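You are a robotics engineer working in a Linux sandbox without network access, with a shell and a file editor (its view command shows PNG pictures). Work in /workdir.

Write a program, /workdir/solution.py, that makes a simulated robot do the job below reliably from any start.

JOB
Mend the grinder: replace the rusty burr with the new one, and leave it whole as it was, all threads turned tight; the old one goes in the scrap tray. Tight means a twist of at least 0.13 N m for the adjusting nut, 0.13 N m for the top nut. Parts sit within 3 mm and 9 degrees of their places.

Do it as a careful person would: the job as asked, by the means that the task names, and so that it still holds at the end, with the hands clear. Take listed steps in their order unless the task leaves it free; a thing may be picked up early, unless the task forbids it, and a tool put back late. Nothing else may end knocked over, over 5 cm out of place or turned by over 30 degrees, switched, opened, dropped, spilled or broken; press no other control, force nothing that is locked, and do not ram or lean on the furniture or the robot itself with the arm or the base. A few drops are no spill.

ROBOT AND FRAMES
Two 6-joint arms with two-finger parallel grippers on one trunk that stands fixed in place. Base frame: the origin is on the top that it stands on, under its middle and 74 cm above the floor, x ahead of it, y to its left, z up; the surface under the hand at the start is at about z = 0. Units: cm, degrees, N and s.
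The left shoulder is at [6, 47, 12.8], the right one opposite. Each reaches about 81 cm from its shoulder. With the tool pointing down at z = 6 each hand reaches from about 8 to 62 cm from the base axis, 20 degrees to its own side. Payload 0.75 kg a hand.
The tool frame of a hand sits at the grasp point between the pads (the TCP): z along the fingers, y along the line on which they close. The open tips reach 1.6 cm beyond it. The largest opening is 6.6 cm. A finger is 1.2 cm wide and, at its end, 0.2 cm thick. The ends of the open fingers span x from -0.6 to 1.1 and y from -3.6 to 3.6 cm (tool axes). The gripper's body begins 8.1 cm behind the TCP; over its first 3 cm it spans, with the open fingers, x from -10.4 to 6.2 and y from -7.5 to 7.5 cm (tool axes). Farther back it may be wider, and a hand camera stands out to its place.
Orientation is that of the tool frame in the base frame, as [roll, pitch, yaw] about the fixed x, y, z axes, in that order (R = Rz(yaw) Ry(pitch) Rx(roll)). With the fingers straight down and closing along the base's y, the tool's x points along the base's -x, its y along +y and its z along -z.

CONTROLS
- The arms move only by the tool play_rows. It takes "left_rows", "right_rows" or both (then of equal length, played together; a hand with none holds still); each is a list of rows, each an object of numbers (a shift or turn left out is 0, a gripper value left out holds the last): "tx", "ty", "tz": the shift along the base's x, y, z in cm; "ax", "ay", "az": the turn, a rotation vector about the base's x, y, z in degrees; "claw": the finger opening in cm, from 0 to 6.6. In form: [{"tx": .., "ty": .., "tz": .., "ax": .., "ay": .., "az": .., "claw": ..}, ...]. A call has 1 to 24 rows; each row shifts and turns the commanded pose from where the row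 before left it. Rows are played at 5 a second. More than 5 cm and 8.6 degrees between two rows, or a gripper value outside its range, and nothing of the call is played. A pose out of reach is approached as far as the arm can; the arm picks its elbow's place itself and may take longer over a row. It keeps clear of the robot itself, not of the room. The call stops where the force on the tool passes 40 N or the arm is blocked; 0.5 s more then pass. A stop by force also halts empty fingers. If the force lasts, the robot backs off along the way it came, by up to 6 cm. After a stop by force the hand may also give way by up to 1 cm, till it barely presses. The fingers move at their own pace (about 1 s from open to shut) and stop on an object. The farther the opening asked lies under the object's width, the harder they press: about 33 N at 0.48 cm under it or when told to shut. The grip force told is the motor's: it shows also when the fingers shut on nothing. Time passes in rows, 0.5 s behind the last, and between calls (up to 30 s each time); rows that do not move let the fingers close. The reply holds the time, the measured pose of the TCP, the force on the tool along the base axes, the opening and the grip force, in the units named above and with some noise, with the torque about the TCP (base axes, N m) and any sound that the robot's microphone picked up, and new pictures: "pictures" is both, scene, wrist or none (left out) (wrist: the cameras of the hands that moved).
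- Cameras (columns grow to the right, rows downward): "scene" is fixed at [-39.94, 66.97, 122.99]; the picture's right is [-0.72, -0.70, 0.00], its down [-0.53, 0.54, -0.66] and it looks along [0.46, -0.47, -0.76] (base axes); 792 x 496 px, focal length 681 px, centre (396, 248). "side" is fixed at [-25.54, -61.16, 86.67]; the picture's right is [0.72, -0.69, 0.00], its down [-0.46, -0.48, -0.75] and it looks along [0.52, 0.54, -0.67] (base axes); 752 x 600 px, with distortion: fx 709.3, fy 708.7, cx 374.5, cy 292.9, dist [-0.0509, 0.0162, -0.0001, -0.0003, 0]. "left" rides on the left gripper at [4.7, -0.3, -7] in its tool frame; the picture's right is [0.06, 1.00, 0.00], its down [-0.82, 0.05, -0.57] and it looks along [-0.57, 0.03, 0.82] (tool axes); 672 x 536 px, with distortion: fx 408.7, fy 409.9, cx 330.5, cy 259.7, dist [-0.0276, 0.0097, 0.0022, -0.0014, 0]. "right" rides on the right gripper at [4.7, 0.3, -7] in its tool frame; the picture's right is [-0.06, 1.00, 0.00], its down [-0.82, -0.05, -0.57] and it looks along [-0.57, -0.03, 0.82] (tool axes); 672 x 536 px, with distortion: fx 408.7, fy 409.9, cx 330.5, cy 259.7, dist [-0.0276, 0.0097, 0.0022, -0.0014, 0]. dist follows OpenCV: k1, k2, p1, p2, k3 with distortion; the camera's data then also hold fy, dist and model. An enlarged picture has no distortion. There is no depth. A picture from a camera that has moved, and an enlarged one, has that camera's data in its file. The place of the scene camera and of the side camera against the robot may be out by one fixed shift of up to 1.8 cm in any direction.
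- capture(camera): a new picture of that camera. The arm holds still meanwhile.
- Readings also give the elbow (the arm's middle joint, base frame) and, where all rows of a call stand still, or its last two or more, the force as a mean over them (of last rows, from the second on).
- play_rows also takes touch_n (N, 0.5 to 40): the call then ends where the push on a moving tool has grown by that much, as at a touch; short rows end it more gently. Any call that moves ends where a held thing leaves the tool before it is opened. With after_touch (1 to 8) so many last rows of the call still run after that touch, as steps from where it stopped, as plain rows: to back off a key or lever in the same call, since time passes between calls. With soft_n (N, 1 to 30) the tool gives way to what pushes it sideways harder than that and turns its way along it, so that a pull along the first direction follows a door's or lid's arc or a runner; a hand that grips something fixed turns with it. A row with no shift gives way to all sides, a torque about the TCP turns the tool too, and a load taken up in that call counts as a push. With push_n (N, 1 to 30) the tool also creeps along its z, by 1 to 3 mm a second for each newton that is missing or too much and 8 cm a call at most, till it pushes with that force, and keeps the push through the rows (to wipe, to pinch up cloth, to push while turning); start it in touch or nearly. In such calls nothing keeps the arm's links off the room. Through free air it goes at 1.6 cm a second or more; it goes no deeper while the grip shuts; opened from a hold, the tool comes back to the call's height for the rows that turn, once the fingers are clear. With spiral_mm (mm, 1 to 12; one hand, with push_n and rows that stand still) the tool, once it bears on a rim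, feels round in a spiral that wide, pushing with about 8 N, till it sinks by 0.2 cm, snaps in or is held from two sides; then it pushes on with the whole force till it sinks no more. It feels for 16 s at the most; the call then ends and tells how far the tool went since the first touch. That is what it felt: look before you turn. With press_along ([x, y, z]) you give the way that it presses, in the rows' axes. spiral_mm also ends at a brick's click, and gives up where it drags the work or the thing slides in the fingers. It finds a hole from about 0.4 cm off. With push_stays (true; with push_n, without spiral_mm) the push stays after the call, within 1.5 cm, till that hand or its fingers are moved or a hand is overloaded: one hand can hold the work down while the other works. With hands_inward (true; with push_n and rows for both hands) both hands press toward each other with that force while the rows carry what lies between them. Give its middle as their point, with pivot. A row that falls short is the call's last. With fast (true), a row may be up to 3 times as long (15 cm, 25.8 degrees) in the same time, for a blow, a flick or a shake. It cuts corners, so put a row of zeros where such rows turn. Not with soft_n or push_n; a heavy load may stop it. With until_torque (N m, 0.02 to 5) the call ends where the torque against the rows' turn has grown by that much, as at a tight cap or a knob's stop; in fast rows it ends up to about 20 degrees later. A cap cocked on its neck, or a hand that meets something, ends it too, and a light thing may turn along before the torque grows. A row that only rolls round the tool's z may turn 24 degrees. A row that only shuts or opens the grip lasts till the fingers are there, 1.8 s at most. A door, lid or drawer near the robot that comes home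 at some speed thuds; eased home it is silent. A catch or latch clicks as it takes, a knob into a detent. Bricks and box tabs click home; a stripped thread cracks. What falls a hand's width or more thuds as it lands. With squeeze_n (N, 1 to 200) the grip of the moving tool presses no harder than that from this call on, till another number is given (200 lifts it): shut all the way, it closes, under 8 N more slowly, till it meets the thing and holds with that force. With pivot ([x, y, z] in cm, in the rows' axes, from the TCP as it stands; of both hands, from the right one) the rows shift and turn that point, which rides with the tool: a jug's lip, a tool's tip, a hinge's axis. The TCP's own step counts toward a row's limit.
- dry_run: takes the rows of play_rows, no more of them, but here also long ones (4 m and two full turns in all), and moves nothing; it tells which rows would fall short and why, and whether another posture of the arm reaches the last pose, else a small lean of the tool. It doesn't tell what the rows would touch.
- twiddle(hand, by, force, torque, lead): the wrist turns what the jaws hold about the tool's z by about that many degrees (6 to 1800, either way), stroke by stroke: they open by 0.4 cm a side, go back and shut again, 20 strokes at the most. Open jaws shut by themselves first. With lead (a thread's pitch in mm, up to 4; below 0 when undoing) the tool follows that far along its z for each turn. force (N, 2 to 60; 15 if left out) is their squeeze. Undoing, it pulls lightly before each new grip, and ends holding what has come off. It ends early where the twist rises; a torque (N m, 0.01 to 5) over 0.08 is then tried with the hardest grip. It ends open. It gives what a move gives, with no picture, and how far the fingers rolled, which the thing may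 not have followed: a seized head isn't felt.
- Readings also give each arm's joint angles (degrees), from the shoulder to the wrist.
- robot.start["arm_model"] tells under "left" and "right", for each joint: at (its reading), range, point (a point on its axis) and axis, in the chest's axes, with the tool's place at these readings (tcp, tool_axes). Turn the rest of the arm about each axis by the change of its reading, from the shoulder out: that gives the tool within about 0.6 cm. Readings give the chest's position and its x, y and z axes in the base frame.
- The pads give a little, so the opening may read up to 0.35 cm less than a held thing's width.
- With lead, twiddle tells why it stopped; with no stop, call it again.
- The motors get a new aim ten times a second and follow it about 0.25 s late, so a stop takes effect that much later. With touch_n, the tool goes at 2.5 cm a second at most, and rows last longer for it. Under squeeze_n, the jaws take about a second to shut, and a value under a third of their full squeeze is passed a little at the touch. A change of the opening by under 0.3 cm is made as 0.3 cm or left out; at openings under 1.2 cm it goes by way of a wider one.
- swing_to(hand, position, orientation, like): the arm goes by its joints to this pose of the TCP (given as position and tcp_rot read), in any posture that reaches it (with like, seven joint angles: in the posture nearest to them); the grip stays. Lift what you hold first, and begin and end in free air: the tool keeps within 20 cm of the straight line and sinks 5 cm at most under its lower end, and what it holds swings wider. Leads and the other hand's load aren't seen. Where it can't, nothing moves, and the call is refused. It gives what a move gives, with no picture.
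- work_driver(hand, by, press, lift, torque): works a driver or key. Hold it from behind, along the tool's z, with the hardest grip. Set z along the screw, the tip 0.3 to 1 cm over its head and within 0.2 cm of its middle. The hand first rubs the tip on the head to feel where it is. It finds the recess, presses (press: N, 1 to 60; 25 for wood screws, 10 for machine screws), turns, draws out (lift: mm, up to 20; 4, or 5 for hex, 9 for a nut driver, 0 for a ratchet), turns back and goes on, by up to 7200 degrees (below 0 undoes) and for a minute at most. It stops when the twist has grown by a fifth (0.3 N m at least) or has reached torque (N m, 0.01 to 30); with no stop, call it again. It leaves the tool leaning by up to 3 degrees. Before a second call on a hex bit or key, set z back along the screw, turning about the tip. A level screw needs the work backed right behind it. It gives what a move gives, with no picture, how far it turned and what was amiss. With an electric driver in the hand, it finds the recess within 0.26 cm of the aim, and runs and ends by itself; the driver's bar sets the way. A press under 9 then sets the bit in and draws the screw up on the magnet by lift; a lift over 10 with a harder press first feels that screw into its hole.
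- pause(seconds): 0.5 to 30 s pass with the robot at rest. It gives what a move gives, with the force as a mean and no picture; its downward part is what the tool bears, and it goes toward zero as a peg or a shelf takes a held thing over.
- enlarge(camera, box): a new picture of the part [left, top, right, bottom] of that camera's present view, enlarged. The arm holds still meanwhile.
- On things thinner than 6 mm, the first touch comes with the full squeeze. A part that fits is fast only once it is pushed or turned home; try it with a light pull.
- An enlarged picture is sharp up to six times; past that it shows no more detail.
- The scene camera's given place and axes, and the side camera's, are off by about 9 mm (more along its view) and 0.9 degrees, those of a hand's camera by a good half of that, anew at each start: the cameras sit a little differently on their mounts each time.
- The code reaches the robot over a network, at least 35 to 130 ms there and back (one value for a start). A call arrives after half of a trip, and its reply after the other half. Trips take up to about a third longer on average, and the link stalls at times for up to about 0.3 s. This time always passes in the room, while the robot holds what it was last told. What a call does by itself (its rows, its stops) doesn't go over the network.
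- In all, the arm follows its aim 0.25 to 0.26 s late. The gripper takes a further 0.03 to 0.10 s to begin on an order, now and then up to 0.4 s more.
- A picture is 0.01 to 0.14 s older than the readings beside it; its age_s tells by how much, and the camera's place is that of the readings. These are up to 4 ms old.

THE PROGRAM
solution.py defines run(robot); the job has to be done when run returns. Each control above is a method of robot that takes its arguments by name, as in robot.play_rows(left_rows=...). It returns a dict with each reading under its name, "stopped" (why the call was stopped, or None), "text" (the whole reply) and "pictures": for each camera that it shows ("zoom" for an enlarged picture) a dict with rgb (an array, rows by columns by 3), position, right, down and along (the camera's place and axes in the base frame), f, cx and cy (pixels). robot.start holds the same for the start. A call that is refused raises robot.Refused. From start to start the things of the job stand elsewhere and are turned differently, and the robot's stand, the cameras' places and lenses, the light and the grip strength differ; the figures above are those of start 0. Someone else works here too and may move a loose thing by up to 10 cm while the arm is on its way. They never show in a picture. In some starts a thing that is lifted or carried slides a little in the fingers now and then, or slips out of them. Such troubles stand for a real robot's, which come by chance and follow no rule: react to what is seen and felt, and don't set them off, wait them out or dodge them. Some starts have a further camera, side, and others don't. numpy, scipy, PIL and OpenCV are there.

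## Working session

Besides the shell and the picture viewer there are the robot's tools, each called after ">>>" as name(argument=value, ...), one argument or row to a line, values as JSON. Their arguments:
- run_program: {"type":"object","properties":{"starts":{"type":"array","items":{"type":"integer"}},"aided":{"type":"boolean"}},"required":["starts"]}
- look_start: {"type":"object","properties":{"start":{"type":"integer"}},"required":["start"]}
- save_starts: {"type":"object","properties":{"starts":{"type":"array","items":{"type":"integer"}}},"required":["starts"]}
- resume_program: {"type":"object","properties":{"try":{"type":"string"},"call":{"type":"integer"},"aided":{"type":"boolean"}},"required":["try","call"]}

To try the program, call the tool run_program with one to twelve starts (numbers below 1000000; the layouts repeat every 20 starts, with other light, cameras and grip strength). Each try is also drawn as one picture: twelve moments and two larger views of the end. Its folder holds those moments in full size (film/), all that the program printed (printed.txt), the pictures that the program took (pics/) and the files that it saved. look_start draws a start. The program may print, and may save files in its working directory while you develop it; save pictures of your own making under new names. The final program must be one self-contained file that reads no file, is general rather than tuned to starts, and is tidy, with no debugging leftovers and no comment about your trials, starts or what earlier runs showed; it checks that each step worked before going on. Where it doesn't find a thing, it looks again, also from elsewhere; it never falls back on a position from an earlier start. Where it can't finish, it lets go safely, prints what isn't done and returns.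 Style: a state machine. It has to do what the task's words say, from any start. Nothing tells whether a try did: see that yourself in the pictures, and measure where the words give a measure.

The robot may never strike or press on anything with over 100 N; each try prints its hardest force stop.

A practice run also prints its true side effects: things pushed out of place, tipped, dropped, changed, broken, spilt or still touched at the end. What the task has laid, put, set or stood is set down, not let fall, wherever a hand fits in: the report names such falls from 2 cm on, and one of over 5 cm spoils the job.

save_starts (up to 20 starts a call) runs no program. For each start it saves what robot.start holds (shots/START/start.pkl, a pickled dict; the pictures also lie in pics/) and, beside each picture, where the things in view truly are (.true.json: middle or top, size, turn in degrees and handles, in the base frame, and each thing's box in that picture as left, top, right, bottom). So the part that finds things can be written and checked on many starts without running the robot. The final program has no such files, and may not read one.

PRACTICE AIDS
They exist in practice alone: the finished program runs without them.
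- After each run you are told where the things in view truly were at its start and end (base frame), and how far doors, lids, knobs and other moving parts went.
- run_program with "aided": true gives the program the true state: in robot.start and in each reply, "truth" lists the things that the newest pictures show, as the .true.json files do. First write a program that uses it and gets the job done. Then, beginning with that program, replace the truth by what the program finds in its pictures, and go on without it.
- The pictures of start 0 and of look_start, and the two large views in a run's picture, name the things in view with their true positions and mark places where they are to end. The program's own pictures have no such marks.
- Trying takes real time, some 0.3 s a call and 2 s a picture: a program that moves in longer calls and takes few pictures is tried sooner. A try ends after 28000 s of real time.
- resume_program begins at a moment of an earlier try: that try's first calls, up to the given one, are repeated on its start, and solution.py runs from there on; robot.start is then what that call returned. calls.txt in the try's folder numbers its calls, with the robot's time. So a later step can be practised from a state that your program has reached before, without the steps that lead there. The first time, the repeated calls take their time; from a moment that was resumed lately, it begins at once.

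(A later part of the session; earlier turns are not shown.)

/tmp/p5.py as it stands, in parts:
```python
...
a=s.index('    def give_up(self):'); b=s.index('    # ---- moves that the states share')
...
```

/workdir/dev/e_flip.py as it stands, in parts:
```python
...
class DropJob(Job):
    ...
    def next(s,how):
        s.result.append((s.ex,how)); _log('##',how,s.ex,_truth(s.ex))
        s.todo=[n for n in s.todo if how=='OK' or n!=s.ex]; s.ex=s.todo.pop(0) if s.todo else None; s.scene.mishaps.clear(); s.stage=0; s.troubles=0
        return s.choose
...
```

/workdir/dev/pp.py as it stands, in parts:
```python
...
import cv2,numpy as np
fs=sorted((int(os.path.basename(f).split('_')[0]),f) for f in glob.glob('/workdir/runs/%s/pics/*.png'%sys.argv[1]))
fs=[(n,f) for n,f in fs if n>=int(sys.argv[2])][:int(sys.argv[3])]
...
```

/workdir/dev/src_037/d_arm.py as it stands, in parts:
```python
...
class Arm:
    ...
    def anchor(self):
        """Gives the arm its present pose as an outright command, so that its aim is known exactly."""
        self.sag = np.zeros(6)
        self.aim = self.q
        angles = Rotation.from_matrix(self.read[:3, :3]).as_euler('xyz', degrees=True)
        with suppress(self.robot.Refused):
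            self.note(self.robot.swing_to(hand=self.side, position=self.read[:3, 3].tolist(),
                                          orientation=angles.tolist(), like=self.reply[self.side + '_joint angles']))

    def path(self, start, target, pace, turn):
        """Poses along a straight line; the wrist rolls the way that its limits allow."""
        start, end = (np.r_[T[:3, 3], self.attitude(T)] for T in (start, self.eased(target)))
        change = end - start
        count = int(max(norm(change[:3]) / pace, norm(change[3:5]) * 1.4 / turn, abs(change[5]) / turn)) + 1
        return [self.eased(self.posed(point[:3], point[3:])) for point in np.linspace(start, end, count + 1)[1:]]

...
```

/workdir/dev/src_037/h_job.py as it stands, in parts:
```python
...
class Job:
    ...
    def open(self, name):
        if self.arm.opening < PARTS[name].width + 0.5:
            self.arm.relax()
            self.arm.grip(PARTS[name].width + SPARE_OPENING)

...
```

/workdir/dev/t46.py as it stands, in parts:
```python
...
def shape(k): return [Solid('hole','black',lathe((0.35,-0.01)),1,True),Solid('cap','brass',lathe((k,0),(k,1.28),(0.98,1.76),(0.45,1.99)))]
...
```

View /workdir/runs/037_start908/film.png

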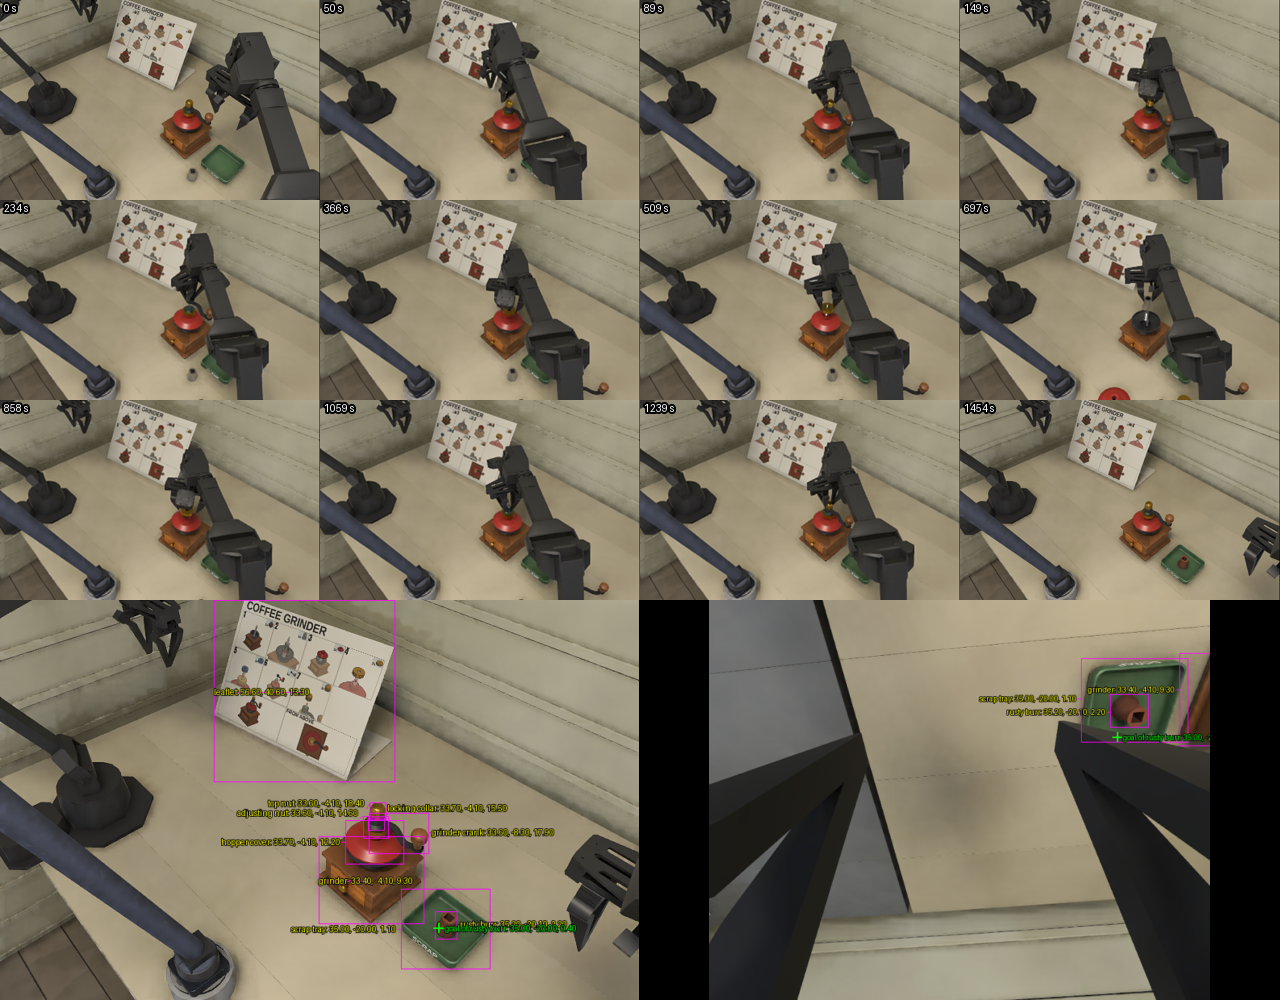

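```bash
cd /workdir; for s in 900 908 913; do echo $s $(grep swing_to runs/037_start$s/calls.txt); done; python - <<'E'
import glob,cv2,os,numpy as np
o=[]
for d in sorted(glob.glob('runs/037_*')):
    im=cv2.imread(sorted(glob.glob(d+'/film/11_*'))[0]); h,w=im.shape[:2]
    im=cv2.resize(im[int(.05*h):,int(.22*w):int(.92*w)],(400,340)); cv2.putText(im,d[-3:],(5,25),0,.8,(0,0,255),2); o.append(im)
cv2.imwrite('v/b.jpg',np.vstack([np.hstack(o[k:k+4]) for k in range(0,12,4)]))
rows=[]
for s in (900,908,913):
    d=f'runs/037_start{s}'; fs=sorted((int(os.path.basename(f).split('_')[0]),f) for f in glob.glob(d+'/pics/*.png'))
    calls=[l.split() for l in open(d+'/calls.txt')]
    print(s,len(fs),fs[-1][0],sum(c[3] in('capture','enlarge') for c in calls))
    for c in calls:
        if c[3]=='swing_to':
            n=int(c[0]); k=next(i for i,(m,f) in enumerate(fs) if m>=n); r=[]
            for m,f in fs[k-2:k+3]:
                im=cv2.resize(cv2.imread(f),(330,264)); cv2.putText(im,f'{s}:{m} ({n})',(5,22),0,.7,(0,0,255),2); r.append(im)
            rows.append(np.hstack(r))
cv2.imwrite('v/a.jpg',np.vstack(rows))
E
```

```text
900 953 1001.1 s swing_to
908 352 435.6 s swing_to
913 581 644.8 s swing_to 899 956.8 s swing_to
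900 184 1453 180
908 175 1485 171
913 178 1404 174
```

View /workdir/v/b.jpg

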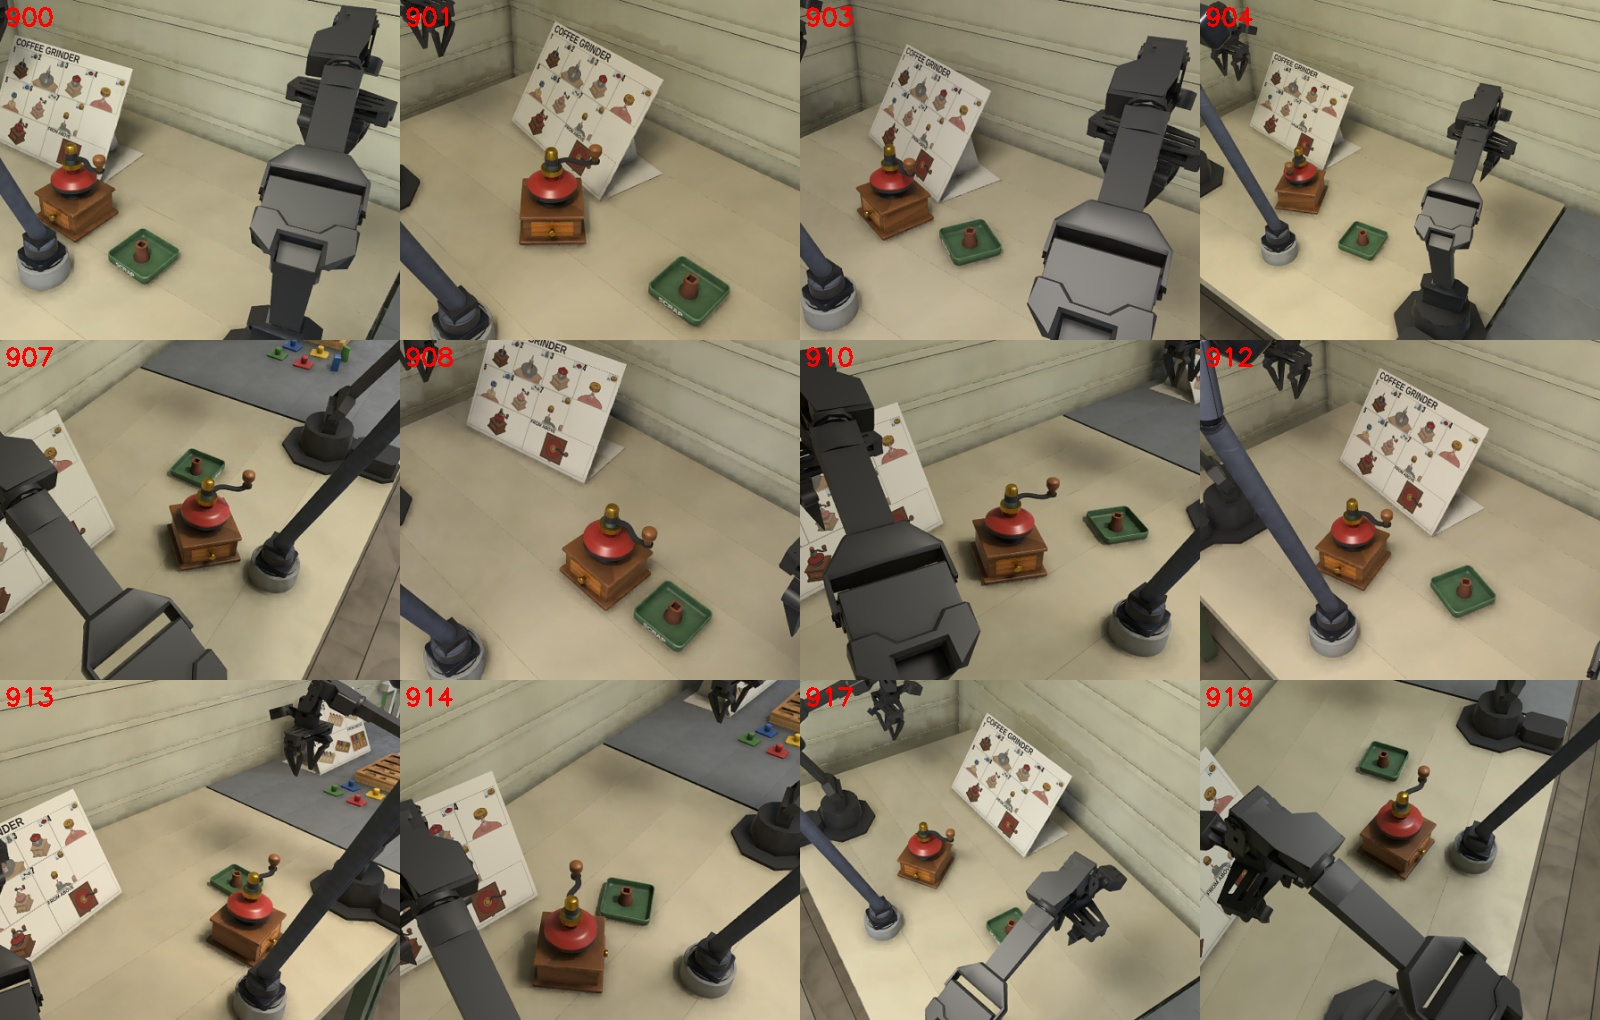

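View /workdir/v/a.jpg

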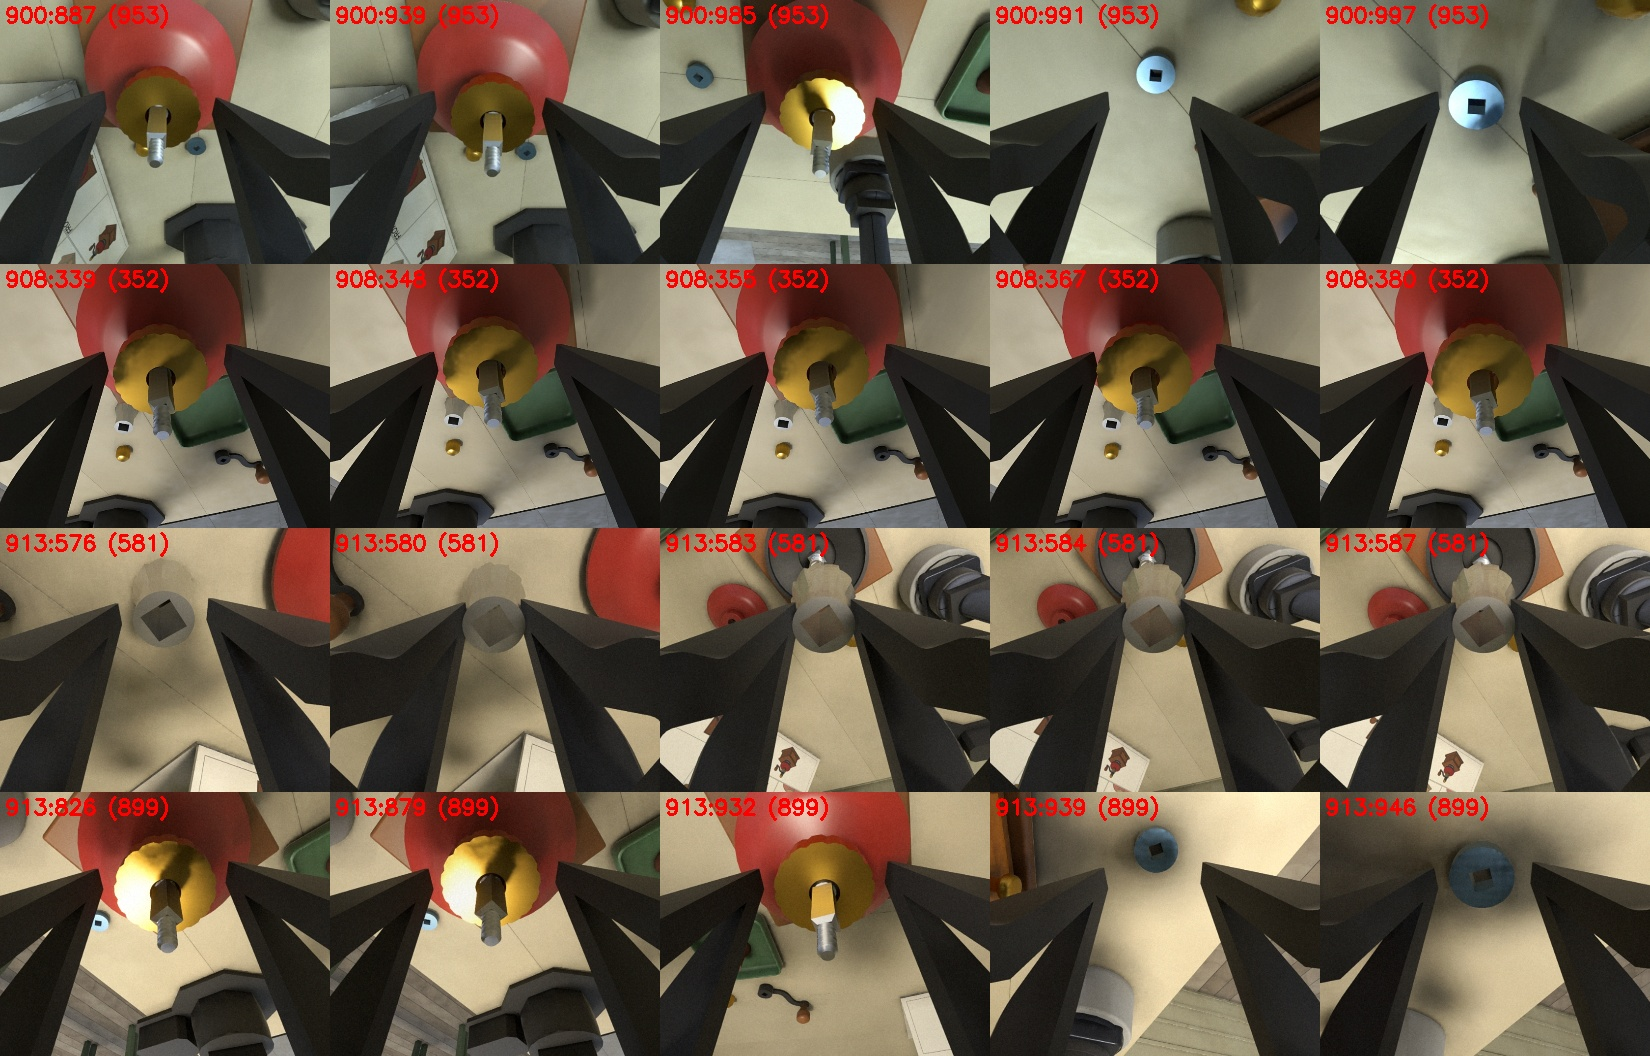

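```bash
cd /workdir; cat > dev/t53.py <<'E'
import glob,cv2,os,sys,numpy as np
rows=[]
for d in sorted(glob.glob(f'/workdir/runs/{sys.argv[1]}_*')):
    fs=sorted((int(os.path.basename(f).split('_')[0]),f) for f in glob.glob(d+'/pics/*.png')); fs=[f for n,f in fs if n>0]
    calls=[l.split() for l in open(d+'/calls.txt')]; ns=[int(c[0]) for c in calls if c[3] in('capture','enlarge')]
    assert len(ns)==len(fs)
    for c in calls:
        if c[3]=='swing_to':
            n=int(c[0]); k=next(i for i,m in enumerate(ns) if m>=n); r=[]
            for m,f in list(zip(ns,fs))[k-2:k+3]:
                im=cv2.resize(cv2.imread(f),(330,264)); cv2.putText(im,f'{d.split("start")[1]}:{m} ({n})',(5,22),0,.7,(0,0,255),2); r.append(im)
            rows.append(np.hstack(r))
cv2.imwrite('/workdir/v/a.jpg',np.vstack(rows))
E
python dev/t53.py 037
```

```text
(no output)
```

View /workdir/v/a.jpg

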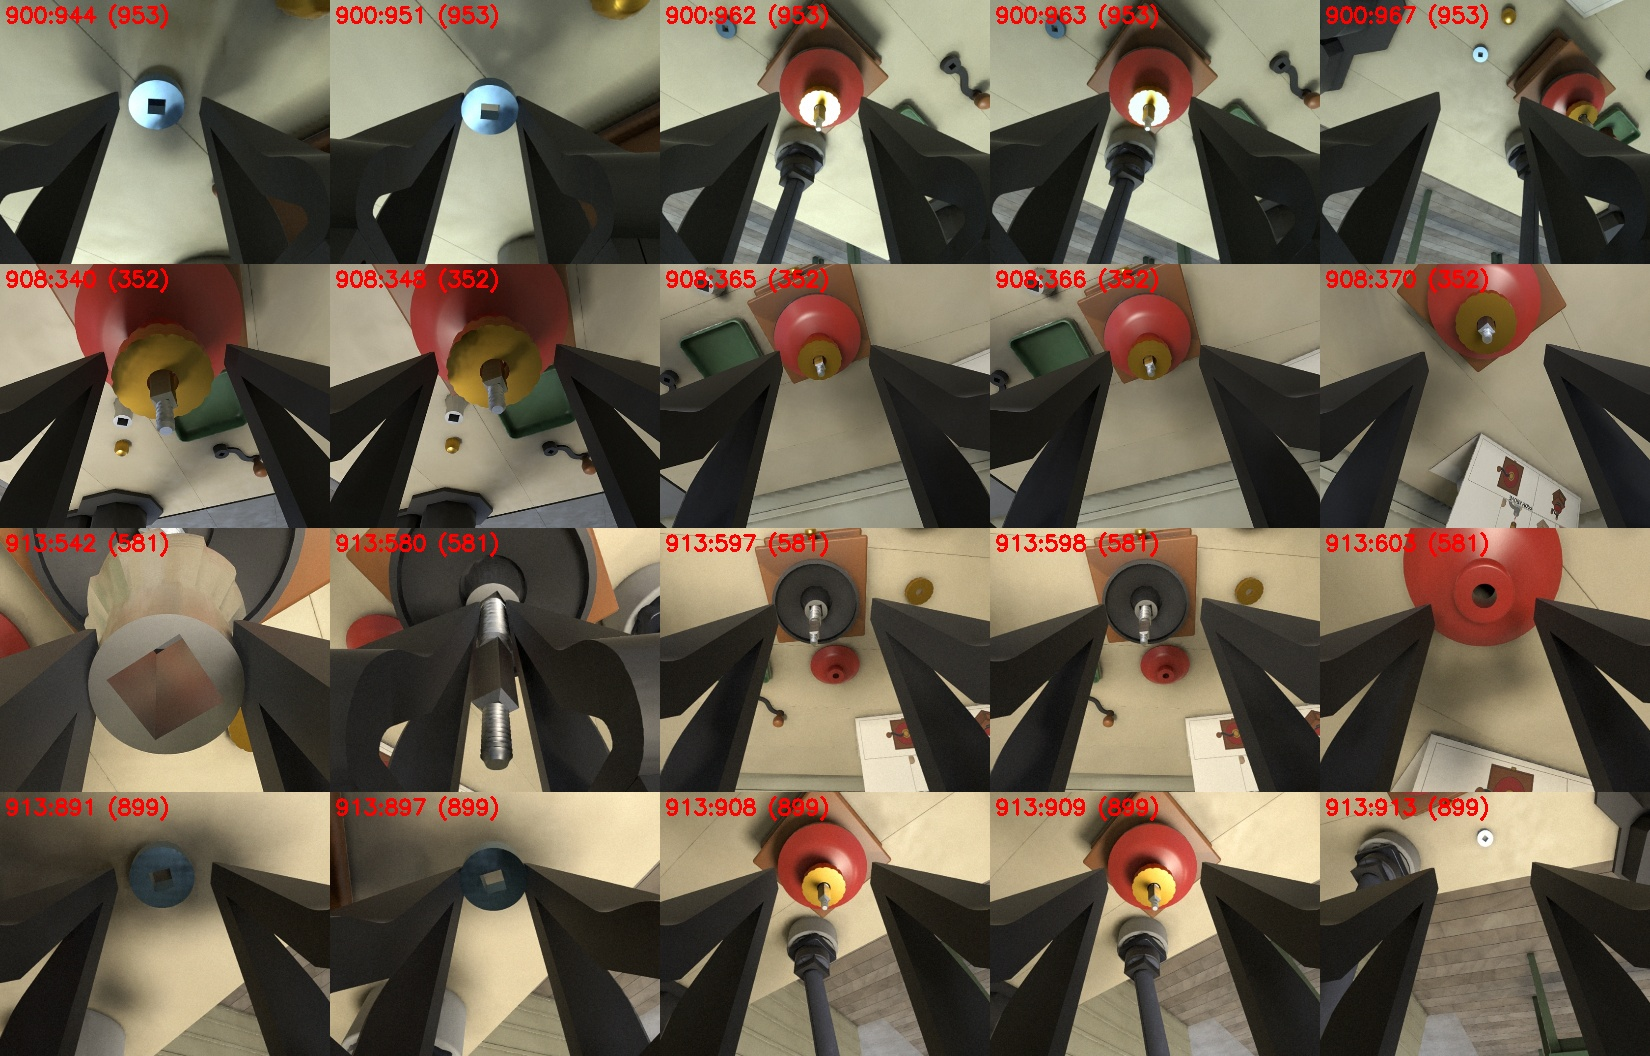

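```bash
cd /workdir && cmp solution.py dev/sol_037.py && echo same && wc -l solution.py && python -m py_compile solution.py && echo compiles && grep -nE "open\(|truth|pickle|imwrite|np\.(save|load)|import os" solution.py; ls -d */ ; ls -t runs 2>/dev/null | head -15; sed -n 1,40p solution.py
```

```text
same
1960 solution.py
compiles
1589:        self.open(name)
1662:                self.open(name)
1670:        self.open(name)
1692:        self.open('top nut')
1899:        self.open(name)
1925:    def open(self, name):
1936:        self.open(name)
1949:        self.open(name)
__pycache__/
dev/
pics/
runs/
shots/
src/
src_old/
start0/
v/
037_start910
037_start917
037_start914
037_start912
037_start919
037_start904
037_start900
037_start903
037_start907
037_start908
037_start913
037_start901
036_start802
036_start818
036_start811
"""Mends a hand grinder: swaps its rusty burr for the new one and builds it up again, with both nuts tight.

Things are found by fitting their outlines in the pictures of the hands' cameras. The grinder also serves as the
target from which the errors of the arms' readings are learnt. Job, at the end of the file, is the state machine:

    survey -> choose -> unscrew, lift_off, park                 till the rusty burr is out
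                     -> scrap                                   the rusty burr
                     -> pick_up, fit_on, screw_on               till the grinder is whole
                     -> check_crank, slacken, straighten        till the crank stands as it did
                     -> inspect -> finish
    any trouble -> recover -> take_stock -> choose -> search    and give_up after too many
"""
from collections import namedtuple
from contextlib import suppress
from copy import copy
from typing import NamedTuple

import cv2
import numpy as np
from scipy import ndimage
from scipy.spatial import cKDTree
from scipy.spatial.transform import Rotation

# ---------------------------------------------------------------- geometry (cm, degrees)

inv = np.linalg.inv
norm = np.linalg.norm


def frame(at=(0, 0, 0), turn=(0, 0, 0)):
    """Rigid transform from a position and a rotation vector."""
    T = np.eye(4)
    T[:3, :3] = Rotation.from_rotvec(np.array(turn, float), degrees=True).as_matrix()
    T[:3, 3] = at
    return T


def upright(x, y, z=0.0, yaw=0.0):
    return frame((x, y, z), (0, 0, yaw))
```

```bash
cd /workdir && for d in $(find . -maxdepth 3 -type d -name "*037*" | grep -v dev/ | sort); do if [ -f $d/printed.txt ]; then echo "== $d"; tail -n 14 $d/printed.txt | cut -c1-170; fi; done | head -200
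```

```text
== ./runs/037_start900
The adjusting nut is done up with 0.34 N m.
Trouble: the left arm did not get through (stopped in row 7 (left hand): the held thing left the tool; the commanded pose is now the measured one).
The top nut is done up with 0.21 N m.
The top nut is done up with 0.20 N m.
The grinder is whole with its new burr, both nuts are tight, and the rusty burr is in the tray.
== ./runs/037_start901
The adjusting nut is done up with 0.43 N m.
The top nut is done up with 0.20 N m.
The top nut is done up with 0.21 N m.
The grinder is whole with its new burr, both nuts are tight, and the rusty burr is in the tray.
== ./runs/037_start903
The adjusting nut is done up with 0.28 N m.
The top nut is done up with 0.23 N m.
The top nut is done up with 0.20 N m.
The grinder is whole with its new burr, both nuts are tight, and the rusty burr is in the tray.
== ./runs/037_start904
The adjusting nut is done up with 0.33 N m.
The top nut is done up with 0.21 N m.
The top nut is done up with 0.25 N m.
The grinder is whole with its new burr, both nuts are tight, and the rusty burr is in the tray.
== ./runs/037_start907
The adjusting nut is done up with 0.36 N m.
The top nut is done up with 0.22 N m.
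The top nut is done up with 0.22 N m.
The grinder is whole with its new burr, both nuts are tight, and the rusty burr is in the tray.
== ./runs/037_start908
Trouble: the right arm did not get through (stopped in row 15 (right hand): the held thing left the tool; the commanded pose is now the measured one).
The adjusting nut is done up with 0.34 N m.
The top nut is done up with 0.23 N m.
The top nut is done up with 0.20 N m.
The grinder is whole with its new burr, both nuts are tight, and the rusty burr is in the tray.
== ./runs/037_start910
The adjusting nut is done up with 0.35 N m.
The top nut is done up with 0.21 N m.
The top nut is done up with 0.20 N m.
The grinder is whole with its new burr, both nuts are tight, and the rusty burr is in the tray.
== ./runs/037_start912
The adjusting nut is done up with 0.32 N m.
The top nut is done up with 0.24 N m.
The top nut is done up with 0.21 N m.
The grinder is whole with its new burr, both nuts are tight, and the rusty burr is in the tray.
== ./runs/037_start913
Trouble: the grinder is not where it was.
The adjusting nut is done up with 0.38 N m.
Trouble: the right arm did not get through (stopped in row 7 (right hand): the held thing left the tool; the commanded pose is now the measured one).
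The top nut is done up with 0.20 N m.
The top nut is done up with 0.19 N m.
The grinder is whole with its new burr, both nuts are tight, and the rusty burr is in the tray.
== ./runs/037_start914
The adjusting nut is done up with 0.32 N m.
The top nut is done up with 0.22 N m.
The top nut is done up with 0.22 N m.
The grinder is whole with its new burr, both nuts are tight, and the rusty burr is in the tray.
== ./runs/037_start917
The adjusting nut is done up with 0.33 N m.
The top nut is done up with 0.22 N m.
The top nut is done up with 0.21 N m.
The grinder is whole with its new burr, both nuts are tight, and the rusty burr is in the tray.
== ./runs/037_start919
The adjusting nut is done up with 0.29 N m.
The top nut is done up with 0.21 N m.
The top nut is done up with 0.20 N m.
The grinder is whole with its new burr, both nuts are tight, and the rusty burr is in the tray.
```

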